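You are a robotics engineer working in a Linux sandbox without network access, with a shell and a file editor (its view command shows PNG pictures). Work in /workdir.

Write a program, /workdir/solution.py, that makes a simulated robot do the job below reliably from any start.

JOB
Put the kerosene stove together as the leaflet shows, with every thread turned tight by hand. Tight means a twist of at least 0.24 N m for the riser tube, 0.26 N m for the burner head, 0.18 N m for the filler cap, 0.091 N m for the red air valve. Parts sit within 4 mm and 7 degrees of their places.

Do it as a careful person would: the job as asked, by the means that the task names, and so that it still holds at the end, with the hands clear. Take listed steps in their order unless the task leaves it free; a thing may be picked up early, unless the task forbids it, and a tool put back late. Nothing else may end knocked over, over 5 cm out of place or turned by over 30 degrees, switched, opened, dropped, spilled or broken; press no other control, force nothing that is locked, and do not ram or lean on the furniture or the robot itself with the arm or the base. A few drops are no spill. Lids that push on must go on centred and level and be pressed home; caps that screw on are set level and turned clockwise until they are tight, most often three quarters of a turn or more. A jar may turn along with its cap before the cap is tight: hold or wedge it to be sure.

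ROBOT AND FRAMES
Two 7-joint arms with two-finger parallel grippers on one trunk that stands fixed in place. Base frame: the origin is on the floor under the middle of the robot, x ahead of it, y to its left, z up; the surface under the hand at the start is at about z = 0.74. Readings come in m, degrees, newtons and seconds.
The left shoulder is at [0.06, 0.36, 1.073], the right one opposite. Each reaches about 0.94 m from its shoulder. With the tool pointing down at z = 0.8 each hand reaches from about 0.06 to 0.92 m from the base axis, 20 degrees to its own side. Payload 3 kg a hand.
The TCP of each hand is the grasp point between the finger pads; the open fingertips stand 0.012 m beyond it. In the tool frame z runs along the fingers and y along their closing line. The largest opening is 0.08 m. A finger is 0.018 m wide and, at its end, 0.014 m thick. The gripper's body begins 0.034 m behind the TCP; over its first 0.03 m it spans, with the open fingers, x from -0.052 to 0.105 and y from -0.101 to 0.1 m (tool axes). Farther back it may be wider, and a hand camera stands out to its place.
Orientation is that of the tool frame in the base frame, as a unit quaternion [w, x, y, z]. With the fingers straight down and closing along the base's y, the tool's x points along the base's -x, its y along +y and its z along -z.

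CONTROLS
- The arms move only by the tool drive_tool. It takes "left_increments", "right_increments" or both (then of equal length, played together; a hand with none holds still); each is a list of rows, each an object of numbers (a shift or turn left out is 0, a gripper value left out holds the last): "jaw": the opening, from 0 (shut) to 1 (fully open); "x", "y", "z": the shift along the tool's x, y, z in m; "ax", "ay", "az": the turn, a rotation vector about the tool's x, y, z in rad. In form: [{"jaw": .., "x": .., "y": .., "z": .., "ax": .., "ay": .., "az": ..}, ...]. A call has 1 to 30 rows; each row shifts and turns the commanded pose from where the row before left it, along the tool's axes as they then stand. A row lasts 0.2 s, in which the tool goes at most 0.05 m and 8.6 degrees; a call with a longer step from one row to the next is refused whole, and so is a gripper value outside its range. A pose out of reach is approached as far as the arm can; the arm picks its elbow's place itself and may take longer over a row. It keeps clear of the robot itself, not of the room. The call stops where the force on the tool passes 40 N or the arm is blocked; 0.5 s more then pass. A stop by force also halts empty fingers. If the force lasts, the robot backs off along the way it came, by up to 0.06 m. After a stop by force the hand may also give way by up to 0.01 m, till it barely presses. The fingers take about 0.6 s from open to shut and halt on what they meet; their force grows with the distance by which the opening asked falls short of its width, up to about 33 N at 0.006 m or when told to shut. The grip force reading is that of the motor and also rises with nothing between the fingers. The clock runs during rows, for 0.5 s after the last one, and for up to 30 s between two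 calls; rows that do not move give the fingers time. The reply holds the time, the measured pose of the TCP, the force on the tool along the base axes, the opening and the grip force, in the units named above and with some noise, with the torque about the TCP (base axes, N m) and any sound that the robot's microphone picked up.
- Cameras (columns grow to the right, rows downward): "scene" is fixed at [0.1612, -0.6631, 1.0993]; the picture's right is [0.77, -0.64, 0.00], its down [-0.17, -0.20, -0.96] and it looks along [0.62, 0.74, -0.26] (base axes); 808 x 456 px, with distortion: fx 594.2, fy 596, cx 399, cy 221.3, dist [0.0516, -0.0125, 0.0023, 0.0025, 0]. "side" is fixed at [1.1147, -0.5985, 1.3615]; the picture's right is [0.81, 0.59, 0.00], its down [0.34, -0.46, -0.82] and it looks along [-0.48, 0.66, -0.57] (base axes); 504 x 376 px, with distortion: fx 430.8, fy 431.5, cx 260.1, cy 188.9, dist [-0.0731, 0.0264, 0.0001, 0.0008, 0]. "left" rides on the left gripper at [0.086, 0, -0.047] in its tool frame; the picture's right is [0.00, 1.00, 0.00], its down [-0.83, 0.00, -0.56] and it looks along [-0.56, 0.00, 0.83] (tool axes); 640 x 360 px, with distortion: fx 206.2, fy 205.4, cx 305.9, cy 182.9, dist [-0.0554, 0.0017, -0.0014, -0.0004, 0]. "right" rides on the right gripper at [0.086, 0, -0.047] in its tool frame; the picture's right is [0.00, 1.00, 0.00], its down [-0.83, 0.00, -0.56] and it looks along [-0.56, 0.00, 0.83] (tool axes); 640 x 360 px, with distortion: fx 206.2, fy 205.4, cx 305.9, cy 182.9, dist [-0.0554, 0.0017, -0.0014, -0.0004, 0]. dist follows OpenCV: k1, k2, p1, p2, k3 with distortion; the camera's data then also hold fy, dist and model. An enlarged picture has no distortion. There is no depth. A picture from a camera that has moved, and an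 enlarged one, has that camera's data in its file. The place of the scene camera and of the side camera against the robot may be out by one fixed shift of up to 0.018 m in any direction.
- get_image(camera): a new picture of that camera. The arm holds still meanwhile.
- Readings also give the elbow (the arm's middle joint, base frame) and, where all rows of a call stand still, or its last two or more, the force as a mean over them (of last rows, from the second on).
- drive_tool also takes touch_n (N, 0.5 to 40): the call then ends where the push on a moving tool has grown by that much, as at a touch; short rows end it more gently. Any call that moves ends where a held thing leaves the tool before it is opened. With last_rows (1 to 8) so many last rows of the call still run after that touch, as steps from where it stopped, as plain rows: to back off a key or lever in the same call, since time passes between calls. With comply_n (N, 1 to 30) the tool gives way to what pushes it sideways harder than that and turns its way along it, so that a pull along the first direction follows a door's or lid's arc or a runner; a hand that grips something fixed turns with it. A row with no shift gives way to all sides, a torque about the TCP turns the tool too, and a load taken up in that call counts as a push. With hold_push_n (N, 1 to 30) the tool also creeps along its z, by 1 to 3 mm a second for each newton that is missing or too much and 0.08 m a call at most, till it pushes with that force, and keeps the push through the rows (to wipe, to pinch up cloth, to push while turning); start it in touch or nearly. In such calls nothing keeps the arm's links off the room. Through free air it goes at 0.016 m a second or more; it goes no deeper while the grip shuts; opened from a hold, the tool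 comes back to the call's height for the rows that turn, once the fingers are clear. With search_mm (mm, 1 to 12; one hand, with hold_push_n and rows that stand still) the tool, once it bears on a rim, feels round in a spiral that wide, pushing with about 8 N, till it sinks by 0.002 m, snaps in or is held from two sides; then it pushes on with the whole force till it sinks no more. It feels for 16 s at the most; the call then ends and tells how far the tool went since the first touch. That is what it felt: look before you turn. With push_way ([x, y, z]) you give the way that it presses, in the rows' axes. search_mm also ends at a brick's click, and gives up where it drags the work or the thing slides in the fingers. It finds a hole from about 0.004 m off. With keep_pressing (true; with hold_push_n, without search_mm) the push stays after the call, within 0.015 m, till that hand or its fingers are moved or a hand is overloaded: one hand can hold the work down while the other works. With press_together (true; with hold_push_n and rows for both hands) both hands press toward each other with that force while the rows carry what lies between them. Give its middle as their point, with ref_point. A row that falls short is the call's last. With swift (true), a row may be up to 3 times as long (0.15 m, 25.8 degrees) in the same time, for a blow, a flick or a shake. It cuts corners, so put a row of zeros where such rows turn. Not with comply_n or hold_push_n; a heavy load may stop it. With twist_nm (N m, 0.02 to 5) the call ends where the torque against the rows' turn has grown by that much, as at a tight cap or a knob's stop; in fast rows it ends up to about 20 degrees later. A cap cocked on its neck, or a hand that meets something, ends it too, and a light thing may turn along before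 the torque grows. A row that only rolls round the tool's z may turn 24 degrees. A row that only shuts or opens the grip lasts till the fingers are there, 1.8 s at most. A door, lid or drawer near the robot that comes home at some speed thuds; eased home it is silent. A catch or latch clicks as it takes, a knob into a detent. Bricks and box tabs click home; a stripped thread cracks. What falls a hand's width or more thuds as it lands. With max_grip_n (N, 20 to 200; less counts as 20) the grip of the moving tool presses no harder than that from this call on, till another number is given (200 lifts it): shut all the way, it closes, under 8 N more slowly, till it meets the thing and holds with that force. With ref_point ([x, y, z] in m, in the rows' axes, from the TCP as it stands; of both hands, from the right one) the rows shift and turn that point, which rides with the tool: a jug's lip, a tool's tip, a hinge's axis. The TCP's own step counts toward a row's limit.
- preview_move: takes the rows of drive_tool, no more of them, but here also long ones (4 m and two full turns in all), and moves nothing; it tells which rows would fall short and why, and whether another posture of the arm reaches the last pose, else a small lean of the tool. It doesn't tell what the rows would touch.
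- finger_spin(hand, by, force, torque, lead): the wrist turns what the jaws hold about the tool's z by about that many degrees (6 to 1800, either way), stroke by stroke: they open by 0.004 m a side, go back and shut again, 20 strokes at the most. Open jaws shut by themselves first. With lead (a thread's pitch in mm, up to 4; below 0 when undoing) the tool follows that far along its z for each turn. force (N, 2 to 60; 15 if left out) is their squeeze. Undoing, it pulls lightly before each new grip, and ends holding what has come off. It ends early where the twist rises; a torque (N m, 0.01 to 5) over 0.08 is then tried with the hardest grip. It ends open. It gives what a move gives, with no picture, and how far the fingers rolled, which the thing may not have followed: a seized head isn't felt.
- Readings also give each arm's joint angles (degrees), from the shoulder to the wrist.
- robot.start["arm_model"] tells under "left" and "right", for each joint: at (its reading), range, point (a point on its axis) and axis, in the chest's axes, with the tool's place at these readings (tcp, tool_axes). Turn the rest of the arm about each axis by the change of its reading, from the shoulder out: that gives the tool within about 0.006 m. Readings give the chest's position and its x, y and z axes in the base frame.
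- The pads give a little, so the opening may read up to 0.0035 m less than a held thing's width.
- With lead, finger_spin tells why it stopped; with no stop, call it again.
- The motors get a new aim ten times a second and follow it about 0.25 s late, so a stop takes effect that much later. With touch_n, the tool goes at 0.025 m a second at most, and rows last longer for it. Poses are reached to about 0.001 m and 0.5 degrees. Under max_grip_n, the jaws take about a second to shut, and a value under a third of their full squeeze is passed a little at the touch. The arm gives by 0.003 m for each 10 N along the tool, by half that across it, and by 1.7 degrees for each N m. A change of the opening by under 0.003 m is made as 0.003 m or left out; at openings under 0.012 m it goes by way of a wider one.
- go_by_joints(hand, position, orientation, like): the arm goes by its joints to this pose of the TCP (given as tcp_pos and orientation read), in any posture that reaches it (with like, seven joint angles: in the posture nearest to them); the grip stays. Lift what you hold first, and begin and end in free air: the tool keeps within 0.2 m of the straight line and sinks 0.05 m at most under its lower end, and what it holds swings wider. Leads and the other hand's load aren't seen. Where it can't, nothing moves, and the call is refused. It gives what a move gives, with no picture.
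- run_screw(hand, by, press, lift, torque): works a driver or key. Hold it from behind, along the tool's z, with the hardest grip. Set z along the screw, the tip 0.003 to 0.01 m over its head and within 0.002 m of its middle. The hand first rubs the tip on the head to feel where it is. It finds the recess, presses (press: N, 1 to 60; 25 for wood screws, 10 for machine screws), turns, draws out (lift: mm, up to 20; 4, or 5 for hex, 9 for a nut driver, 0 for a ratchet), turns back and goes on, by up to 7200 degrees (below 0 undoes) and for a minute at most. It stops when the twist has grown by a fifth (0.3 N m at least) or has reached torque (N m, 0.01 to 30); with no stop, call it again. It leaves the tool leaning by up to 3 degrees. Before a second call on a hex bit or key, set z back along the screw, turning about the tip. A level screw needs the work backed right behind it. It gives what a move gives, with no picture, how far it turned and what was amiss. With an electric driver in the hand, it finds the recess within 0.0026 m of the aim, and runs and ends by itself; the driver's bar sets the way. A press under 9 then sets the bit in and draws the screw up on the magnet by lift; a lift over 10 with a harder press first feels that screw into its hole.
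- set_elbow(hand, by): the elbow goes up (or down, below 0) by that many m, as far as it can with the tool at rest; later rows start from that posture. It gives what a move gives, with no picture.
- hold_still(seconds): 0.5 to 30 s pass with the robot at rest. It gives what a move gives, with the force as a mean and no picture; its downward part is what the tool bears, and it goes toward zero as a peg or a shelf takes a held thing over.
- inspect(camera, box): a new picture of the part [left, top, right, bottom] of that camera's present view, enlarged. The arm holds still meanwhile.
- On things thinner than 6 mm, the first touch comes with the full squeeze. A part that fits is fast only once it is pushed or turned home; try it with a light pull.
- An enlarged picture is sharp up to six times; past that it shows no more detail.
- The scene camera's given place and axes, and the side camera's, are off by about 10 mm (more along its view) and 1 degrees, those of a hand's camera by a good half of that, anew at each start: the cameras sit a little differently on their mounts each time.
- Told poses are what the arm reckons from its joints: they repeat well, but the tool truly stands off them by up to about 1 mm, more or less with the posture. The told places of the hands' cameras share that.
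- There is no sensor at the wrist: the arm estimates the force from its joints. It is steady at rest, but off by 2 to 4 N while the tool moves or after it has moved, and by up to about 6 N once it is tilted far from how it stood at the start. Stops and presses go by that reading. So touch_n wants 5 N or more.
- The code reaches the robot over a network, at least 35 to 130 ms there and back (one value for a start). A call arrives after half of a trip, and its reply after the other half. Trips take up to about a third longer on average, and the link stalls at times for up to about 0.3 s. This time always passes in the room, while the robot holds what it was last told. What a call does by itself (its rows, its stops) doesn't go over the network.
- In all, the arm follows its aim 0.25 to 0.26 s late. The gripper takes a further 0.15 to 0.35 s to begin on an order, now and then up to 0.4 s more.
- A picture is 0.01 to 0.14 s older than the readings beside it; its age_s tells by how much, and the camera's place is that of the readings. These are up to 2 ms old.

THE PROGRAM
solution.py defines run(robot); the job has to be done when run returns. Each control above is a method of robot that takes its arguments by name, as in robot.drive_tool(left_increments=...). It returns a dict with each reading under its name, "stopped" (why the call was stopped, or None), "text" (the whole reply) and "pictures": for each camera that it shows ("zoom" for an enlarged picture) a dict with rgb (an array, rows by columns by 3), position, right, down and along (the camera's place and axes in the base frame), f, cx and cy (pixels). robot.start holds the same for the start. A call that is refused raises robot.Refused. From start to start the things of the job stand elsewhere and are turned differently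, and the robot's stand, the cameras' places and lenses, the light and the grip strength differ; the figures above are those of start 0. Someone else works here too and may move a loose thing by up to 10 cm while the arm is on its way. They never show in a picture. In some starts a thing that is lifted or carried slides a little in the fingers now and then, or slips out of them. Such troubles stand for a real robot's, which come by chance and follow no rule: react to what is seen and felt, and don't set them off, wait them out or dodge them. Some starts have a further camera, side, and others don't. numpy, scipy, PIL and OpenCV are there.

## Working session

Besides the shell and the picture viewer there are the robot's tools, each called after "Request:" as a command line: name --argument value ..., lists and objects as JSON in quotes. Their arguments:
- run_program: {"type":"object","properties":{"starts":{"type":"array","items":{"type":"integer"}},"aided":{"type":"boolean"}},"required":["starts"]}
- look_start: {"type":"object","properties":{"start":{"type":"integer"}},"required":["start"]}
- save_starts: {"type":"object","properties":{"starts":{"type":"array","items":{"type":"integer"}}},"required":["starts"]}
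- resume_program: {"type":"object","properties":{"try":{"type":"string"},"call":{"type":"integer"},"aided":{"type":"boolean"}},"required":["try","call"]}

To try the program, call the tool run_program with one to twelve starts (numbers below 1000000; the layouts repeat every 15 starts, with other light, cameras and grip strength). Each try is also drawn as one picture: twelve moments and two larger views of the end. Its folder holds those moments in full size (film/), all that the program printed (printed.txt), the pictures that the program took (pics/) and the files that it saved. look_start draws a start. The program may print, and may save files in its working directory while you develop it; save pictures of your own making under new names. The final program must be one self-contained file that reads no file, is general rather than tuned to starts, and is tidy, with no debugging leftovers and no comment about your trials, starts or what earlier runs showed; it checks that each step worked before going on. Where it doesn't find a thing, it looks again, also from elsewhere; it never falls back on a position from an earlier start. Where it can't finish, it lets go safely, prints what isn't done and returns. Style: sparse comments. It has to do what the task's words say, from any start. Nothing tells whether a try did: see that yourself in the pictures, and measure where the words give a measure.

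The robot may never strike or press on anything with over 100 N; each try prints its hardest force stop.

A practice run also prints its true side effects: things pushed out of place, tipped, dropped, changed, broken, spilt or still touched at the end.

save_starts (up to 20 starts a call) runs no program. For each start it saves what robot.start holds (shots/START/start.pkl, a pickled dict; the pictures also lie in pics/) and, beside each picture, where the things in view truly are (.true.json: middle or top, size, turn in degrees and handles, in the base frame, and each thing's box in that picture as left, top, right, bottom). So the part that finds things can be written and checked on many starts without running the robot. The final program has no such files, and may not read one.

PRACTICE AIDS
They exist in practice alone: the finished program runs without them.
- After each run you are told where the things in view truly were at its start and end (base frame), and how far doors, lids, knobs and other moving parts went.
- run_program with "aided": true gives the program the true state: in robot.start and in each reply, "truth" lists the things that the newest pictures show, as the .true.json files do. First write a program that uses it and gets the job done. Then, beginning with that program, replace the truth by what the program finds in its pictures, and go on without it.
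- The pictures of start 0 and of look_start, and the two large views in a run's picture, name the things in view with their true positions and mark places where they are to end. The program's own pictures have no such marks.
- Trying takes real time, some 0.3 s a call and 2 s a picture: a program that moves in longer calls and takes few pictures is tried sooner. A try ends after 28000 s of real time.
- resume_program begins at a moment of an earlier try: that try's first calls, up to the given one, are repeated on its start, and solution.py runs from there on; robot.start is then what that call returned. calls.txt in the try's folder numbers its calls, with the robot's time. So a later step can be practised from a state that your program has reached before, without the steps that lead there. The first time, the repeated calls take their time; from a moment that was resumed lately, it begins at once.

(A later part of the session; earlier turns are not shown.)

```bash
cd /workdir; cat src/i_cell.py
```

```text
# ---------------------------------------------------------------- looking, taking and carrying

LOOKOUTS = [  # hand, place of the tool, yaw and pitch in degrees
    ('left', (0.70, 0.40, 1.09), 0, -10), ('left', (0.68, 0.13, 1.09), 0, -10),
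    ('right', (0.68, -0.13, 1.09), 0, -10), ('right', (0.70, -0.40, 1.09), 0, -10),
    ('right', (0.80, -0.28, 1.06), 90, -10), ('right', (0.74, -0.06, 1.07), 180, -20), ('right', (0.58, -0.25, 1.0), 0, -10),
    ('right', (0.72, -0.55, 1.04), 0, 0), ('right', (0.72, -0.05, 1.06), 60, 0),
    ('left', (0.80, 0.28, 1.06), -90, -10), ('left', (0.74, 0.06, 1.07), 180, -20), ('left', (0.58, 0.25, 1.0), 0, -10),
    ('left', (0.72, 0.58, 1.04), 0, 0), ('left', (0.72, 0.05, 1.06), -60, 0),
]


class Cell:
    """Both arms and the table. One arm works at a time, the other one waits beside the robot."""

    def __init__(self, robot):
        self.world = World()
        readings = dict(robot.start)
        self.arms = {side: Arm(robot, readings, side) for side in ('left', 'right')}
        self.out = set(self.arms.values())
        self.arm = self.arms['left']
        self.unseen = set()  # things that were looked for from everywhere in vain
        self.held = None  # the thing in the working hand
        self.grasp, self.grip, self.width = None, EYE, 0.0  # the planned grasp, the thing's pose in the tool, the opening

    def use(self, arm):
        for other in self.out - {arm}:
            self.arm = other
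            self.park()
        self.arm = arm
        self.out.add(arm)

    def park(self):
        goal = pose([0.36, 0.55 * np.sign(self.arm.chain.shoulder[1]), 1.08], aimed(0))
        self.travel(self.arm.chain.solve([goal])[0][0])
        self.out.discard(self.arm)

    def travel(self, q):
        arm = self.arm
        load = apply(self.grip, self.held.model.cloud) if self.held else np.zeros((1, 3))
        for stop in route(arm, q, Relief(self.world.cloud(self.held)), load):
            end = arm.chain.forward(stop[None])[0][0]
            if end[2, 3] < arm.T[2, 3] - 0.015:
                self.sink(end)
            start = arm.q
            count = int(np.ceil(np.abs((stop - start) * [1, 1, 1, 1, 1, 1, 0.25]).max() / (40 * DEG) - 0.005))
            postures = np.linspace(start, stop, count + 1)[1:]
            for posture, T in zip(postures, arm.chain.forward(postures)[0]):
                if self.held:
                    self.check(arm.trace(posture))
                    dbg('traced', (arm.q - posture) / DEG, (arm.T - T)[:3, 3] / MM)  #D
                if not self.held or np.abs(arm.q - posture).max() > 3 * DEG or norm((arm.T - T)[:3, 3]) > 4 * MM:
                    self.check(arm.go(T, posture))

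    def sink(self, goal):
        """Goes down slowly enough to stop at a touch."""
        stopped = self.arm.move(goal, 0.01, touch_n=12)
        if stopped and 'force' in stopped:
            self.arm.move(shifted(self.arm.T, EZ * 0.04), 0.01)
            self.check(stopped)
        self.check(None)

    def reach(self, goal, near):
        """Travels to the pose or, at the end of the arm's reach, nearly there; in a posture like `near`."""
        inward = unit((self.arm.chain.shoulder - goal[:3, 3]) * [1, 1, 0])
        q, ok = self.arm.chain.follow(np.array([shifted(goal, inward * d * MM) for d in (0, 4, 8, 15)]), np.tile(near, (4, 1)))
        if not ok.any():
            raise Mishap('a pose is out of reach')
        self.travel(q[ok.argmax()])

    def loosened(self):
        return self.held and self.arm.opening < self.width - min(4 * MM, self.width / 2)

    def check(self, stopped):
        thing = self.held
        if self.loosened():
            self.arm.drive(pause(4))
            self.width = self.arm.opening
            dbg('slipped', thing.name, self.width / MM)  #D
            if self.width > 1.2 * MM:
                raise Slip(f'the {thing.name} has turned in the fingers')
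            self.held, thing.dropped = None, True
            self.world.forget(thing)
            raise Slip(f'the {thing.name} slipped out of the fingers')
        if stopped:
            raise Bump(f'the arm was stopped: {stopped}')

    def move(self, goal, length=0.03, **options):
        self.check(self.arm.move(goal, length, **options))

    def picture(self, points=None, margin=0.0):
        self.arm.rest()
        view = self.arm.picture(points, margin)
        self.check(None)
        if self.held:
            self.held.T = view.tool @ self.grip
        return view

    def portrait(self, thing, margin=6 * MM):
        return self.picture(apply(thing.T, thing.model.corners), margin)

    def glance(self):
        """Takes a whole picture, forgets what is no longer where it was and names what is new."""
        world, view = self.world, self.picture()
        if world.leaflet.T is None or len(world.leaflet_views) < 4:
            world.find_leaflet(view)
        table = 1 - grown(view.likeness('table') < 0.3, 1)
        for thing in world.known(self.held, world.leaflet, *world.legs):
            if not thing.base and norm(thing.middle - view.eye) < 0.42:
                points = sample(view, thing.model, thing.T, 100)[0]
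                seen = view.inside(view.project(points)) & ~hidden(points, view.eye, world.solids(thing) + view.blinds)
                bare = 0.75 if thing.model.radius < 0.05 else 0.25
                if seen.sum() > max(0.5 * len(seen), 10) and lookup(view, table, points[seen]).mean() > bare:
                    dbg('gone', thing.name, view=(view, [(thing.model, thing.T)], []))  #D
                    world.refute(thing)
        self.find_legs()
        tried = []
        while world.doubtful() and len(tried) < 25:
            blob = next((b for b in world.blobs(view) if all(norm(b.mean(0) - p) > 6 * MM for p in tried)), None)
            if blob is None:
                break
            tried.append(blob.mean(0))
            thing = world.learn(self.picture(blob, 0.015 + 0.15 * norm(np.ptp(blob, axis=0))), blob)
            dbg('blob', blob.mean(0)[:2] / MM, len(blob), thing and (thing.name, round(thing.certainty, 2), thing.middle / MM, round(np.arccos(thing.T[2, 2]) / DEG)))  #D
            if thing in world.legs:  # the blob may be only a piece of it
                self.measure(thing, self.portrait(thing, 0.06))
        return view

    def find_legs(self):
        """Looks for missing legs in their holes in the block."""
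        world = self.world
        for leg, slot in zip(world.legs, SLOTS):
            if leg.local is None and world.block.T is not None and self.arm.sees(world.block.middle):
                leg.base, leg.local = world.block, slot
                if not self.measure(leg, self.portrait(leg, 0.02), 0.35):
                    world.forget(leg)

    def tour(self, lookouts):
        """Takes a hand to one lookout after another, as long as it is asked to."""
        for side, place, yaw, pitch in lookouts:
            arm = self.arms[side]
            q, ok = arm.chain.solve([pose(place, aimed(yaw * DEG, pitch * DEG))])
            if ok[0] and (arm is self.arm or not self.held):
                self.use(arm)
                self.travel(q[0])
                if not self.held and arm.opening < 0.07:
                    arm.jaw(FULL_OPENING)
                yield self.glance()

    def nearest_lookouts(self):
        return sorted(LOOKOUTS, key=lambda lookout: lookout[0] != self.arm.side)

    def survey(self, wanted, at_least=0):
        """Looks at the table from one place after another until all is found. Only the wanted things have to be."""
        found = lambda: all(t.T is not None for t in wanted) and self.unseen.issuperset(self.world.missing())
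        if not at_least and found():
            return
        for k, _ in enumerate(self.tour(LOOKOUTS if at_least else self.nearest_lookouts()), 1):
            if k >= at_least and found():
                return
        for thing in self.world.missing():
            if thing not in (*self.unseen, *self.world.things[:3]) and not self.held:
                self.hunt(thing)
        self.unseen = set(self.world.missing())
        for thing in wanted:
            if thing.T is None:
                raise Mishap(f'the {thing.name} is not to be seen')

    def hunt(self, part):
        """Looks for a part that may lean or lie on something: by the stove, by the block and at what is unexplained."""
        world, part.dropped = self.world, True
        for whole in self.tour(self.nearest_lookouts()):
            places = [np.concatenate([apply(t.T, t.model.corners) for t in world.group(big)])
                      for big in (world.tank, world.block) if big.T is not None]
            places += [b for b in world.blobs(whole) if any(norm(b.mean(0) - a.chain.shoulder) < 1 for a in self.arms.values())][:3]
            for points in places:
                if part.T is None and self.arm.sees(points.mean(0)):
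                    view = self.picture(points, 0.01 + 0.6 * part.model.radius)
                    T, edges = world.explore(view, part, tumbled(view, part.model, points[:, 2].max()), view.size / 2)
                    if edges > 0.33:
                        part.T = T
                        with contextlib.suppress(Mishap):
                            self.look_at(apply(T, part.model.corners), part)
                        if not self.measure(part, self.portrait(part, 0.015), 0.33):
                            world.forget(part)
                        break
            if part.T is not None:
                return

    def look_at(self, points, *skip):
        """Takes an empty hand to where its camera has a clear view of the points."""
        relief, others = Relief(self.world.cloud()), self.world.solids(*skip)
        tools = np.array([pose(points.mean(0) + EZ * height, aimed(a)) for height in (0.09, 0.14, 0.21) for a in TURNS])
        costs = [3 * hidden(points, apply(T, MOUNT[:3, 3]), others).mean() + 5 * T[2, 3] for T in tools]
        costs += np.where(relief.hand_gap(tools, FULL_OPENING, 3) > 0, 0, np.inf) + 0.5 * (tools[:, :3, 0] @ self.arm.T[:3, 0] > 0.7)
        options = []
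        for arm in self.arms.values():
            q, ok = arm.chain.solve(tools)
            total = np.where(ok & (relief.forearm_gap(arm.chain.forearm(q)) > 0), costs + arm.chain.strain(q), np.inf)
            options.append(Transfer(total.min() + 0.3 * (arm is not self.arm), arm, pick=q[total.argmin()]))
        best = cheapest(options)
        if not best:
            raise Mishap('there is no place to look from')
        self.use(best.arm)
        self.travel(best.pick)
        self.arm.jaw(FULL_OPENING)

    def measure(self, thing, view, least=0.22):
        """Fits a thing that stands by itself to a close picture. False if it is not there."""
        others, model = self.world.solids(thing), thing.model
        tilt = 0.02 if thing in (self.world.tank, *self.world.legs) else 0.004 if thing.upright else 0.015
        guesses = [turned(thing.T, EZ * a * DEG, thing.middle) for a in ((0, -3, 3) if model.folds or not thing.upright else (0,))]
        guesses = leaning(thing.T) if thing.base is self.world.block else thing.rolled(guesses)
        slack = [6 * MM, 6 * MM, 1 * MM, tilt, tilt, 0.1]
        T, edges = locate([view], model, guesses, [7 * MM, 7 * MM, 0], slack, others)
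        if thing.dropped and not thing.base:
            rivals = [self.world.explore(view, thing, [thing.T], [0.012 / view.pixel_size(thing.middle)] * 2)]
            if thing.lookalikes():
                rivals.append(locate([view], model, thing.lookalikes(), [0.012, 0.012, 0], slack, others))
            dbg('rivals', round(edges, 2), [round(e, 2) for _, e in rivals])  #D
            T, edges = max((T, edges), *((other, e - 0.05) for other, e in rivals), key=lambda f: f[1])
        colours = colour_fit(view, model, T, others)[1]
        dbg('measure', thing.name, round(edges, 2), round(colours, 2), (apply(T, model.centre) - thing.middle) / MM, T[:3, 3] / MM, view=(view, [(model, T)], others))  #D
        if edges < least or colours < (0.3 if edges < 0.55 else 0.15):
            return False
        thing.T = spun_like(T, thing.T) if not model.folds or model is VALVE and abs(T[2, 2]) < 0.5 else T
        thing.certainty = max(thing.certainty, edges + 0.5 * colours + 0.6)
        return True

    def look_again(self, thing):
        if not self.measure(thing, self.portrait(thing, 10 * MM + 0.4 * thing.model.radius * thing.dropped)):
            base = thing.base
            self.world.refute(thing)
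            self.world.forget(base or thing)
            raise Mishap(f'the {thing.name} is not where it should be')

    def take(self, thing, transfer):
        """Looks at the thing from close by and grips it."""
        arm, grasp, world = transfer.arm, transfer.grasp, self.world
        dbg('take', thing.name, arm.side, round(transfer.cost, 2), 'pitch', round(grasp.pitch / DEG), grasp.G[:3, 3] / MM, 'lean', round(np.arccos(-(transfer.source @ grasp.G)[2, 2]) / DEG), round(np.arccos(-(transfer.goal @ grasp.G)[2, 2]) / DEG), 'goal', transfer.goal[:3, 3] / MM, round(np.arccos(transfer.goal[2, 2]) / DEG))  #D
        self.use(arm)
        self.unseen.discard(thing)
        thing.T = transfer.source
        goal = thing.T @ grasp.G
        self.reach(shifted(goal, backing(goal) * STAND_OFF), transfer.pick)
        arm.jaw(ajar(grasp.width))
        before = {t: t.middle for t in world.known()}
        self.glance()
        if any(t.T is None or norm(t.middle - p) > 0.012 for t, p in before.items()):
            raise Mishap('something on the table has moved')
        self.look_again(thing)
        if norm(thing.middle - before[thing]) > 0.02 or angle_between(thing.T[:3, 2], transfer.source[:3, 2]) > 20 * DEG:
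            raise Mishap(f'the {thing.name} lies otherwise than it seemed to')
        goal = thing.T @ grasp.G
        thing.failures[arm.side, grasp.kind] += 1
        self.close_on(thing, grasp, shifted(goal, EZ * max(-over_table(goal, arm.opening), 0)))
        thing.failures[arm.side, grasp.kind] -= 1
        thing.attach(None)
        self.held, self.grasp, self.width = thing, grasp, arm.opening
        self.grip = inv(arm.T) @ thing.T
        self.grip = shifted(self.grip, -EY * (self.grip @ grasp.G @ lift(PAD_MIDDLE))[1, 3])

    def close_on(self, thing, grasp, goal):
        arm, near = self.arm, shifted(goal, backing(goal) * 0.028)
        self.move(near, 0.02)
        arm.settle(near, 0.8 * MM)
        arm.move(goal, 4 * MM, touch_n=7)
        dbg('at grasp', (arm.T - goal)[:3, 3] / MM, arm.read('ft_force'))  #D
        if norm((arm.T - goal)[:3, 3]) > 3 * MM:
            arm.move(shifted(goal, backing(goal) * STAND_OFF))
            raise Mishap(f'the fingers met something beside the {thing.name}')
        arm.settle(goal, 0.6 * MM)
        if thing.model is VALVE and over_table(goal, arm.opening) < 4 * MM:
            self.feel_table()
        arm.jaw(0)
        dbg('gripped', round(arm.opening / MM, 1), round(grasp.width / MM, 1), arm.read('grip_force'), arm.read('ft_force'))  #D
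        if not -4 * MM < arm.opening - grasp.width < 2.5 * MM:
            self.let_go(grasp.width)
            raise Mishap(f'the grip on the {thing.name} failed')

    def feel_table(self):
        """Brings the fingertips down to just over the table."""
        arm = self.arm
        arm.move(shifted(arm.T, -EZ * (over_table(arm.T, arm.opening) + 4.5 * MM)), 0.5 * MM, touch_n=5)
        arm.drive(pause(2))
        dbg('table', round(over_table(arm.T, arm.opening) / MM + 1, 1), arm.read('ft_force'))  #D

    def withdraw(self, way):
        """Draws the held thing away from where it stood; lets go of it if it is caught there."""
        arm = self.arm
        self.move(shifted(arm.T, unit(way) * 2 * MM))
        stopped = arm.move(shifted(arm.T, way), 5 * MM, touch_n=11)
        self.check(None)
        if stopped and 'force' in stopped:
            thing = self.held
            arm.move(shifted(arm.T, -way), 2 * MM, touch_n=11)
            self.let_go(self.grasp.width)
            self.world.forget(thing)
            raise Mishap(f'the {thing.name} is caught')

    def pick_up(self, thing, transfer):
        """Takes a part and lifts it the freest way."""
        in_block = thing.base is self.world.block
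        self.take(thing, transfer)
        if in_block:  # a leaning leg would jam and take the block along
            self.move(turned(self.arm.T, swing(thing.T[:3, 2], EZ), apply(thing.T, 0.01 * EZ)), 5 * MM)
        ways = [EZ] + [unit(EZ + bearing(a) * out) for out in (0.5, 1) for a in TURNS[::3]] * thing.dropped
        tree, points = cKDTree(self.world.cloud(thing)), apply(thing.T, thing.model.cloud)
        room = lambda way: sum(min(tree.query(points + way * d)[0].min(), 8 * MM) for d in (0.01, 0.02, 0.03, 0.04))
        self.withdraw(0.04 * max(ways, key=room))

    def let_go(self, width, way=None):
        arm = self.arm
        if self.held:
            self.held.T, self.held = arm.T @ self.grip, None
        arm.jaw(min(width + 4 * MM, FULL_OPENING))
        arm.jaw(ajar(width))
        arm.move(shifted(arm.T, (backing(arm.T) if way is None else way) * STAND_OFF), 0.015)

    def measure_grip(self):
        """Fits the held thing to a picture: it may have slid in the fingers."""
        thing, model = self.held, self.held.model
        thing.T = self.arm.T @ self.grip
        views = [self.portrait(thing, 8 * MM)]
        if model is LEG:
            views.append(self.picture(apply(thing.T, [0 * EZ, 0.02 * EZ]), 0.015))
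        others, tool = self.world.solids(thing), views[0].tool
        slack, pads = [2 * MM, 0.5 * MM, 2 * MM, 0.01, 0.03, 0.01], apply(tool, EZ * PAD_MIDDLE)
        if model is VALVE:  # too small to tell its distance by its size
            T, edges = locate(views, model, thing.rolled([thing.T]), [3 * MM, 0, 0], [*slack[:2], 0.06 * MM, *slack[3:]], others, tool[:3, :3])
        else:
            T, edges = locate(views, model, [thing.T], [2 * MM, 0, 2 * MM], slack, others, tool[:3, :3])
        swung = [turned(thing.T, tool[:3, 1] * a, pads) for a in np.arange(-8, 9) * min(4 * DEG, 2.5 * MM / model.radius)]
        far, far_edges = locate(views, model, thing.rolled(swung), [9 * MM, 0, 9 * MM], slack, others, tool[:3, :3])
        near_edges = edges  #D
        if far_edges > edges + 0.06:
            T, edges = far, far_edges
        if edges < 0.3:
            view = self.picture([pads], norm(apply(thing.T, model.corners) - pads).max())
            swung = [turned(thing.T, tool[:3, 1] * a, pads) for a in np.arange(-120, 121, 3) * DEG]
            far, far_edges = explore(view, model, swung, [0.012 / view.pixel_size(pads)] * 2, others)
            dbg('swung?', round(edges, 2), round(far_edges, 2), view=(view, [(model, far)], others))  #D
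            T, edges = (far, far_edges) if far_edges > max(edges + 0.1, 0.35) else (T, edges)
        T = spun_like(T, thing.T) if model is VALVE else T
        grip = inv(tool) @ T
        dbg('in hand', thing.name, round(near_edges, 2), round(far_edges, 2), (grip - self.grip)[:3, 3] / MM, rotvec(grip[:3, :3] @ self.grip[:3, :3].T) / DEG, view=(views[0], [(model, T)], others))  #D
        if edges < 0.2:
            raise Mishap(f'the {thing.name} is not to be made out in the hand')
        thing.T, self.grip = T, grip

    def set_down(self, goal, near):
        """Carries the held thing to a pose on the table and leaves it there."""
        arm, thing = self.arm, self.held
        self.reach(shifted(goal @ inv(self.grip), EZ * 0.03), near)
        with contextlib.suppress(Mishap):
            self.measure_grip()
        self.check(None)
        goal = goal @ inv(self.grip)
        lowest = min(apply(goal @ self.grip, thing.model.cloud)[:, 2].min() - TABLE, over_table(goal, ajar(self.width)))
        self.move(shifted(goal, EZ * (5 * MM - lowest)), 0.01)
        arm.move(shifted(goal, EZ * (-1.5 * MM - lowest)), 1.5 * MM, touch_n=5)
        dbg('set down', round((arm.T - goal)[2, 3] / MM + lowest / MM, 1), arm.read('ft_force'))  #D
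        self.let_go(self.grasp.width)
        rest = min(thing.rests, key=lambda T: abs(np.arccos(T[2, 2]) - np.arccos(thing.T[2, 2])))
        up = unit(thing.T[2, :3] * [1, 1, 0] if abs(rest[2, 2]) < 0.99 else EX) * norm(rest[2, :2]) + EZ * rest[2, 2]
        T = turned(thing.T, swing(thing.T[:3, :3] @ up, EZ), thing.T[:3, 3])
        thing.T = pose([*T[:2, 3], TABLE + rest[2, 3]], T[:3, :3])
        self.look_again(thing)

    def drag(self, thing, transfer):
        """Moves the tank or the block just over the table's top."""
        arm, clearance = transfer.arm, (3 if thing is self.world.tank else 1) * MM
        self.take(thing, transfer)
        try:
            for up in [shifted(arm.T, EZ * (clearance + thing.sunk))] * 3:
                self.move(up, 2 * MM, wait=2)
            dbg('lifted', (arm.T - up)[2, 3] / MM, arm.read('ft_force'))  #D
            goal = transfer.goal @ inv(self.grip)
            self.move(shifted(goal, EZ * clearance), 5 * MM, turn=2 * DEG, touch_n=18)
            dbg('dragged', (arm.T - goal)[:3, 3] / MM, arm.read('ft_force'))  #D
        finally:
            if self.held:
                arm.move(shifted(arm.T, -EZ * (clearance + 3 * MM)), 1.5 * MM, touch_n=12)
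                self.let_go(transfer.grasp.width)
        thing.T = levelled(thing.T)
        self.look_again(thing)
```

```bash
cd /workdir; cat src/k_job.py src/f_arm.py
```

```text
# ---------------------------------------------------------------- the job

PROUD = 2.8 * MM  # a part that stands higher than this is put on anew


class Job(Workshop):
    def __init__(self, robot):
        super().__init__(robot)
        self.finished = set()

    def fetch(self, step):
        """Takes the part so that it can go straight to its seat."""
        part, world = step.part, self.world
        for _ in range(6):
            self.survey([part, world.tank])
            relief, seat = Relief(world.cloud(part)), self.seat(step)
            transfer = self.pick(part, relief, self.seat_site(step, relief))
            if transfer and norm(part.T[:3, 3] - seat[:3, 3]) < step.depth + 5 * MM and part.T[:3, 2] @ seat[:3, 2] > 0.95:
                self.take(part, transfer)
                self.withdraw(seat[:3, 2] * 0.04)
                return transfer
            if transfer:
                self.pick_up(part, transfer)
                return transfer
            if self.pick(part, relief):
                self.relay(part)
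            else:
                self.make_way(part)
        raise Mishap(f'the {part.name} cannot be brought to its seat')

    def find_tank(self, step, dragged=False):
        """Measures the tank from close by. `dragged`: it may have turned along with the step's part."""
        world, part, tank = self.world, step.part, self.world.tank
        points = apply(self.seat(step), [EZ * step.depth, EZ * 0])
        views = [self.picture(points, max(norm(part.model.corners[:, :2]).max(), 0.016) + 4 * MM), self.glance()]
        if norm(self.seat(step)[:3, 3] - points[1]) > 5 * MM:
            raise Mishap('the tank has moved')
        stove, others = world.stove(part), world.solids(*set(world.group(tank)) - {part})
        reach, slack = [4 * MM, 4 * MM, 0], [4 * MM, 4 * MM, 1 * MM, 0.004, 0.004, 0.05]
        T, edges = locate(views, stove, [levelled(tank.T)], reach, slack, others)
        if dragged:
            swung = [turned(T, -EZ * a, points[1]) for a in np.arange(3, 46, 3) * DEG]
            other, other_edges = locate(views[1:], stove, swung, reach, slack, others)
            dbg('dragged?', round(other_edges, 2), round(refine(views[1:], stove, T, slack, others)[1], 2), rotvec(other[:3, :3] @ T[:3, :3].T)[2] / DEG)  #D
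            if other_edges > refine(views[1:], stove, T, slack, others)[1] + 0.02:
                T, edges = refine(views, stove, other, slack, others)
        dbg('tank', round(edges, 2), (T - tank.T)[:3, 3] / MM, rotvec(T[:3, :3] @ tank.T[:3, :3].T) / DEG, T[:3, 3] / MM, view=(views[0], [(stove, T)], others))  #D
        if edges < 0.22:
            world.forget(tank)
            raise Mishap('the tank has moved')
        tank.T = T

    def hover(self, step, goal, near):
        self.reach(goal @ lift(step.depth + 0.03) @ inv(self.grip), near)

    def aim(self, step):
        """The tool's pose with the held part on its seat."""
        part, grip = step.part, self.grip
        self.measure_grip()
        if norm(apply(self.grip - grip, part.model.centre)) > 6 * MM or angle_between(self.grip[:3, 2], grip[:3, 2]) > 8 * DEG:
            site = self.seat_site(step, Relief(self.world.cloud(part)))
            costs, q = site.rate(self.arm, [self.grasp._replace(G=inv(self.grip))])
            if np.isinf(costs.min()):
                raise Slip(f'the {part.name} has slid too far in the fingers')
            self.hover(step, site.poses[costs.argmin()], q[0, costs.argmin()])
            self.measure_grip()
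        self.find_tank(step)
        seat = self.seat(step) @ lift(step.travel)
        R = rot(swing(part.T[:3, 2], seat[:3, 2])) @ part.T[:3, :3]
        if part is self.world.ring:
            R = R @ rot(EZ * wrap(heading(R.T @ seat[:3, 0]), 2 * np.pi / 3))
        return pose(seat[:3, 3], R) @ inv(self.grip)

    def insert(self, step, goal):
        """Puts the held part on its seat, or on the start of its thread. False if it doesn't go there."""
        arm, axis, foot = self.arm, (goal @ self.grip)[:3, 2], self.grip[:3, 3]
        way, half = (-axis @ goal[:3, :3]).tolist(), (step.depth - step.travel) / 2
        short = lambda: apply(arm.T - goal, foot) @ axis
        above = shifted(goal, axis * (2 * half + 3 * MM))
        self.move(above, 0.01, about=foot)
        arm.settle(above, 0.25 * MM, foot)
        dbg('above', apply(arm.T - above, foot) / MM, arm.read('ft_force'))  #D
        if step.part is self.world.valve:  # a push would tip it out of the grip on its wings
            arm.move(shifted(goal, axis * MM), 0.5 * MM, touch_n=5, wait=2)
            dbg('inserted', round(short() / MM, 1), apply(arm.T - goal, foot) / MM, arm.read('ft_force'))  #D
            return self.loosened() or short() < 3.2 * MM
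        arm.move(shifted(goal, -axis * 6 * MM), 1.2 * MM, touch_n=7)
        arm.drive(pause(3))
        dbg('inserted', round(short() / MM, 1), apply(arm.T - goal, foot) / MM, arm.read('ft_force'))  #D
        if short() > (5 if step.part is self.world.strainer else 2.5) * MM and not self.loosened():
            arm.drive(pause(2), hold_push_n=10, search_mm=3, push_way=way)
            dbg('searched', round(short() / MM, 1), apply(arm.T - goal, foot) / MM, arm.read('ft_force'), arm.readings['text'].split('clock')[0])  #D
        if 2 * MM < short() < half and not step.travel and step.part is not self.world.strainer:
            arm.drive(pause(6), hold_push_n=20, push_way=way)
            arm.drive(pause(2), hold_push_n=3, push_way=way)
            dbg('pressed', round(short() / MM, 1), arm.read('ft_force'))  #D
        return self.loosened() or -3.5 * MM < short() < half

    def inspect_fit(self, step):
        """Measures the part on its seat. Returns its pose in the seat's frame, or None if it is not to be seen there."""
        part, seat = step.part, self.seat(step)
        part.base, part.local = self.world.tank, step.seat @ lift(step.travel / 2)
        view, others = self.portrait(part, 8 * MM), self.world.solids(part)
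        guesses = [part.T @ spin(a) for a in (TURNS[:12] if part is self.world.valve else [0])]
        fit = lambda aside: locate([view], part.model, guesses, [aside, aside, 9 * MM],
                                   [0.5 * MM, 0.5 * MM, 5 * MM, 0.02, 0.02, 0.1], others, seat[:3, :3])
        T, edges = fit(0)
        if edges < 0.33:
            T, edges = max((T, edges + 0.03), fit(3 * MM), key=lambda f: f[1])
        local, colours = inv(seat) @ T, colour_fit(view, part.model, T, others)[1]
        dbg('fitted', part.name, round(edges, 2), round(colours, 2), local[:3, 3] / MM, round(angle_between(seat[:3, 2], T[:3, 2]) / DEG, 1), view=(view, [(part.model, T)], others))  #D
        part.local = step.seat @ lift(local[2, 3]) @ spin(heading(local[:3, 0]))
        return local if edges > 0.28 and colours > 0.2 else None

    def check_fit(self, step):
        local = self.inspect_fit(step)
        if local is None or local[2, 3] > step.travel + PROUD:
            raise Mishap(f'the {step.part.name} is not to be seen down on its seat')
        return local

    def review(self, step):
        """Looks from a fresh side whether the part is on its seat."""
        part, world = step.part, self.world
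        self.survey([world.tank])
        self.look_at(apply(self.seat(step), part.model.corners), part)
        self.find_tank(step)
        local = self.inspect_fit(step)
        if local is None:
            part.dropped = True
            world.forget(part)
        elif local[2, 3] > step.travel + PROUD:
            part.attach(None)

    def place(self, step):
        part = step.part
        transfer = self.fetch(step)
        self.hover(step, transfer.goal, transfer.place)
        for _ in range(3):
            goal = self.aim(step)
            axis = (goal @ self.grip)[:3, 2]
            if self.insert(step, goal):
                break
            self.withdraw(axis * (step.depth + 0.03 - (self.arm.T - goal)[:3, 3] @ axis))
        else:
            raise Mishap(f'the {part.name} does not go onto its seat')
        self.let_go(transfer.grasp.width, axis)
        part.attach(self.world.tank)

    def plan_strokes(self, step):
        """The arm, grasp, posture and first pose for turning a part, and the angle of a stroke."""
        part, valve = step.part, step.part is self.world.valve
        site = Site([spun_like(self.seat(step), part.T) @ spin(a) for a in TURNS], Relief(self.world.cloud(part)))
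        some = [g for g in grasps(part.model, part.grips) if g.kind == (0, 0, 0)][:10]
        for count in (12,) if valve else (12, 9, 6, 4, 2):
            options = []
            for arm in self.arms.values():
                for grasp, cost, q in zip(some, *site.rate(arm, some)):
                    jumps = np.where(np.abs(q - np.roll(q, 1, 0)).max(1) > 40 * DEG, np.inf, 0)
                    worst = np.max([cost] + [np.roll(cost, k + 1) + np.roll(jumps, k) for k in range(count)], 0)
                    k = worst[::12].argmin() * 12 if valve else worst.argmin()
                    options.append(Transfer(worst[k] + grasp.cost + 0.3 * (arm is not self.arm), arm, grasp, site.poses[k], pick=q[k]))
            if cheapest(options):
                return cheapest(options), count * 15 * DEG
        raise Mishap(f'there is no room to turn the {part.name}')

    def twist(self, axis, angle, rate, **options):
        """Turns the hand clockwise about a point. Returns how far it went, and whether the twist stopped it."""
        arm, start = self.arm, self.arm.T
        about, count = apply(inv(start), axis), int(angle / rate) + 1
        step = turned(start, -EZ * angle / count, axis)
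        stopped = arm.drive(rows_to(start, step, 0.01, np.pi, about) * count, **options)
        went = wrap(heading(start[:3, 0]) - heading(arm.T[:3, 0]) - angle / 2) + angle / 2
        dbg('twist', round(went / DEG), round((arm.T - start)[2, 3] / MM, 1), arm.read('ft_force'), arm.read('wrist_torque')[2], round(arm.opening / MM, 1), stopped and stopped[:70])  #D
        if stopped and 'torque' not in stopped:
            raise Mishap(f'the arm was stopped: {stopped}')
        return went, bool(stopped)

    def turn_home(self, step, axis, stroke):
        """One stroke with the part in the grip. True once the part stands against the full twist time after time."""
        arm, stalls, stopped = self.arm, 0, False
        while stalls < 3 and stroke > (0 if stopped else 10 * DEG):
            if stopped:
                arm.jaw(arm.opening + 4 * MM)
                arm.jaw(0)
                went, stopped = self.twist(axis, 12 * DEG, 1.5 * DEG, twist_nm=step.twist)
                stalls = stalls + 1 if stopped and went < 5 * DEG else 0
            else:
                went, stopped = self.twist(axis, stroke, 6 * DEG, twist_nm=step.twist, hold_push_n=6)
            stroke -= max(went, DEG)
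        if stalls == 3 and step.part is not self.world.valve:
            self.twist(axis, 10 * DEG, 1.5 * DEG, hold_push_n=6)  # as hard as the pads hold
        return stalls == 3

    def tighten(self, step):
        part, valve = step.part, step.part is self.world.valve
        plan, stroke = self.plan_strokes(step)
        arm, grasp = plan.arm, plan.grasp
        dbg('tighten', part.name, arm.side, round(plan.cost, 2), round(stroke / DEG), grasp.G[:3, 3] / MM)  #D
        self.use(arm)
        self.reach(shifted(plan.source @ grasp.G, EZ * 0.045), plan.pick)
        wide, yaw = ajar(0.028 if valve else grasp.width), heading(plan.source[:3, 0])
        stalled, at_seat = False, 0.0
        arm.jaw(wide)
        try:
            for k in range(int(8 * 2 * np.pi / stroke)):
                self.find_tank(step, dragged=stalled or at_seat > 0)
                local = self.check_fit(step)
                at_seat += stroke * (local[2, 3] < 1.2 * MM)
                slipping = at_seat > 800 * DEG and not valve  # the pads slip before the twist stops the hand
                if (stalled or slipping) and local[2, 3] < 1.5 * MM:
                    return
                T = self.seat(step) @ local
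                start = pose(T[:3, 3]) @ spin(yaw + valve * wrap(heading(T[:3, 0]) - yaw, np.pi))
                if k:
                    arm.settle(start @ grasp.G, 0.5 * MM)
                    arm.jaw(0)
                else:
                    self.close_on(part, grasp, start @ grasp.G)
                stalled = self.turn_home(step, T[:3, 3], stroke)
                arm.jaw(wide)
                back = (heading(start[:3, 0]) - heading((arm.T @ inv(grasp.G))[:3, 0]) + 0.2) % (2 * np.pi) - 0.2
                count = int(abs(back) / (20 * DEG)) + 1
                self.check(arm.drive([{'z': -4 * MM}] + [{'az': -back / count}] * count))
        finally:
            arm.jaw(wide)
            arm.move(shifted(arm.T, EZ * 0.05), 0.015)
        raise Mishap(f'the {part.name} does not come tight')

    def persist(self, task, *arguments, tries=9):
        """Does the task, and begins it anew after a mishap. False if it never works."""
        bumped = False
        while tries > 0:
            try:
                if bumped:
                    self.survey([], 4)
                if self.held:
                    self.put_away()
                task(*arguments)
                return True
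            except Mishap as mishap:
                print(f'Mishap: {mishap}.')
                dbg('MISHAP', mishap)  #D
                tries -= 0.25 if isinstance(mishap, Slip) else 1
                bumped = isinstance(mishap, Bump)
        return False

    def carry_out(self, step):
        part = step.part
        if part.fitted or part.T is None and part in self.unseen:
            self.review(step)
        if not part.fitted:
            self.place(step)
        if step.twist:
            self.tighten(step)
        else:
            self.check_fit(step)
        part.local = spun_like(step.seat, part.local)
        self.finished.add(part)
        if part in (self.world.riser, self.world.burner):
            self.world.hold_tank_by(part)

    def work(self):
        for arm in self.arms.values():
            self.persist(arm.calibrate, tries=3)
        self.persist(self.survey, self.world.things, 4, tries=2)
        self.persist(self.prepare)
        for step in self.steps.values():
            self.persist(self.return_block, tries=1)
            if not self.persist(self.carry_out, step):
                break
        if not self.persist(self.return_block, tries=3):
            print('The block is not back in its place.')
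        self.persist(self.park, tries=3)


def run(robot):
    job = Job(robot)
    job.work()
    undone = [part.name for part in job.steps if part not in job.finished]
    print('Not done: ' + ', '.join(undone) + '.' if undone else 'The stove is put together.')


# ---------------------------------------------------------------- driving one arm

FULL_OPENING = 0.08


class Mishap(Exception):
    """A step did not go as planned and has to be thought out again."""


class Slip(Mishap):
    """The held thing has got away from the fingers."""


class Bump(Mishap):
    """The hand has met something where nothing should be."""


def rows_to(start, goal, length, turn=7 * DEG, about=np.zeros(3)):
    """Rows from start to goal. The point `about` (tool frame) goes straight."""
    w = rotvec(start[:3, :3].T @ goal[:3, :3])
    count = int(max((norm(apply(goal - start, about)) + norm(np.cross(w, about))) / length, norm(w) / turn)) + 1
    path = between(start, goal, count, about)
    return [dict(zip(('x', 'y', 'z', 'ax', 'ay', 'az'), map(float, [*(inv(p) @ q)[:3, 3], *w / count])))
            for p, q in zip(path, path[1:])]


def pause(count):
    return [{'x': 0.0}] * count


class Arm:
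    def __init__(self, robot, readings, side):
        self.robot, self.readings, self.side = robot, readings, side
        chest = pose(readings['chest position'], np.array(readings['chest axes']).T)
        self.chain = Chain(readings['arm_model'][side], chest)
        self.lens = readings['pictures'][side]
        self.mount, self.still = MOUNT, False
        self.table_tone = np.array([4.6, -0.29, -0.03])
        self.offset = np.zeros(3)  # from the told place of the tool to the one that its pictures give
        told = inv(self.T) @ View(self.lens).T
        self.told = told if norm(apply(told - MOUNT, [0 * EZ, 0.1 * EZ])).max() > 2.3 * MM else MOUNT

    def call(self, control, **arguments):
        try:
            reply = getattr(self.robot, control)(**arguments)
        except self.robot.Refused as refusal:
            raise Mishap(f'{control} was refused: {refusal}') from None
        self.readings.update(reply)
        self.still = control in ('get_image', 'inspect')
        return reply

    def read(self, name):
        return np.array(self.readings[f'{self.side}_{name}'], float)

    @property
    def T(self):
        return pose(self.read('tcp_pos') + self.offset, Rotation.from_quat(np.roll(self.read('orientation'), -1)).as_matrix())

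    @property
    def q(self):
        return self.read('joint angles') * DEG

    @property
    def opening(self):
        return float(self.read('opening'))

    def drive(self, rows, **options):
        """Plays the rows; returns why they were stopped, if they were."""
        for k in range(0, len(rows), 30):
            stopped = self.call('drive_tool', **{f'{self.side}_increments': rows[k:k + 30]}, **options)['stopped']
            if stopped:
                return stopped
        return None

    def move(self, goal, length=0.03, turn=7 * DEG, about=np.zeros(3), wait=0, **options):
        return self.drive(rows_to(self.T, goal, length, turn, about) + pause(wait), **options)

    def rest(self):
        if not self.still:
            self.drive(pause(3))

    def settle(self, goal, tolerance=0.3 * MM, about=np.zeros(3)):
        """Corrects the pose until the point `about` is where it should be."""
        for _ in range(4):
            if norm(apply(self.T, about) - apply(goal, about)) < tolerance and norm(rotvec(self.T[:3, :3].T @ goal[:3, :3])) < DEG:
                break
            self.move(goal, 0.01, about=about, wait=2)

    def go(self, goal, q):
        quaternion = np.roll(Rotation.from_matrix(goal[:3, :3]).as_quat(), 1)
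        try:
            return self.call('go_by_joints', hand=self.side, position=(goal[:3, 3] - self.offset).tolist(),
                             orientation=quaternion.tolist(), like=(q / DEG).tolist())['stopped']
        except Mishap as refusal:
            dbg('REFUSED', refusal)  #D
            return self.trace(q)

    def trace(self, q):
        """Takes the tool along the way that the joints would take to q, at an even pace."""
        way = self.chain.forward(np.linspace(self.q, q, 9))[0]
        count = max(8 * norm(np.diff(way[:, :3, 3], axis=0)).max() / 0.03,
                    8 * norm(rotvec(way[1:, :3, :3] @ way[:-1, :3, :3].transpose(0, 2, 1))).max() / (7 * DEG))
        way = self.chain.forward(np.linspace(self.q, q, int(count) + 2))[0]
        return self.drive([row for a, b in zip(way, way[1:]) for row in rows_to(a, b, 0.04, 8 * DEG)])

    def jaw(self, opening, **options):
        self.drive([{'jaw': float(np.clip(opening / FULL_OPENING, 0, 1))}], **options)

    def camera(self):
        whole = View(self.lens, self.mount)
        whole.T = self.T @ self.mount
        return whole

    def sees(self, point):
        whole = self.camera()
        return norm(point - whole.eye) < 0.48 and whole.inside(whole.project(point), 35)

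    def picture(self, points=None, margin=0.0):
        """The whole view, or the part of it round the points."""
        if points is None:
            return self.view(self.call('get_image', camera=self.side)['pictures'][self.side])
        whole = self.camera()
        pixels = np.clip(whole.project(points), 0, whole.size)
        span = np.ptp(pixels, axis=0) + 2 * margin / whole.pixel_size(np.mean(points, 0))
        size = whole.size * np.clip((span / whole.size).max(), 1 / 6, 1)
        corner = np.clip((pixels.min(0) + pixels.max(0) - size) / 2, 0, whole.size - size)
        box = [*map(float, corner), *map(float, corner + size)]
        return self.view(self.call('inspect', camera=self.side, box=box)['pictures']['zoom'])

    def view(self, picture):
        view = View(picture, self.mount, self.told)
        self.offset = view.tool[:3, 3] - self.read('tcp_pos')
        view.blinds = [(hand_in_view(round(self.opening, 4)), view.tool)]
        if 'dist' in picture and np.any(picture['dist']):
            teal = (view.tones[..., 1] < -0.16) & (np.abs(view.tones[..., 2] + 0.03) < 0.15)
            if teal.mean() > 0.08:
                self.table_tone = np.median(view.tones[teal], 0)
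        view.table_tone = self.table_tone
        return view

    def calibrate(self):
        """Finds how the camera sits on the hand, from pictures of the fingers."""
        self.mount = MOUNT
        for opening, reach, sides in ((0.04, 12 * MM, [0]), (FULL_OPENING, 2 * MM, [-1, 1])):
            self.jaw(opening)
            self.drive(pause(2))
            model = fingers(opening)
            views = [self.picture(apply(self.T, model.cloud[model.cloud[:, 1] * s >= 0]), reach + 2 * MM) for s in sides]
            for view in views:
                view.T, view.blinds = self.mount, []
            F, quality = locate(views, model, [EYE], np.array([1, 1, 2]) * reach, [reach] * 3 + [1.2 * DEG] * 3,
                                axes=MOUNT[:3, :3], tries=5)
            self.mount = inv(F) @ self.mount
        dbg('calibrated', self.side, round(quality, 2), (self.mount - MOUNT)[:3, 3] / MM, rotvec(self.mount[:3, :3] @ MOUNT[:3, :3].T) / DEG)  #D
        if quality < 0.3:
            self.move(turned(shifted(self.T, EZ * 0.03), EZ * 25 * DEG, self.T[:3, 3]))
            raise Mishap(f'the {self.side} fingers are not to be made out')
```

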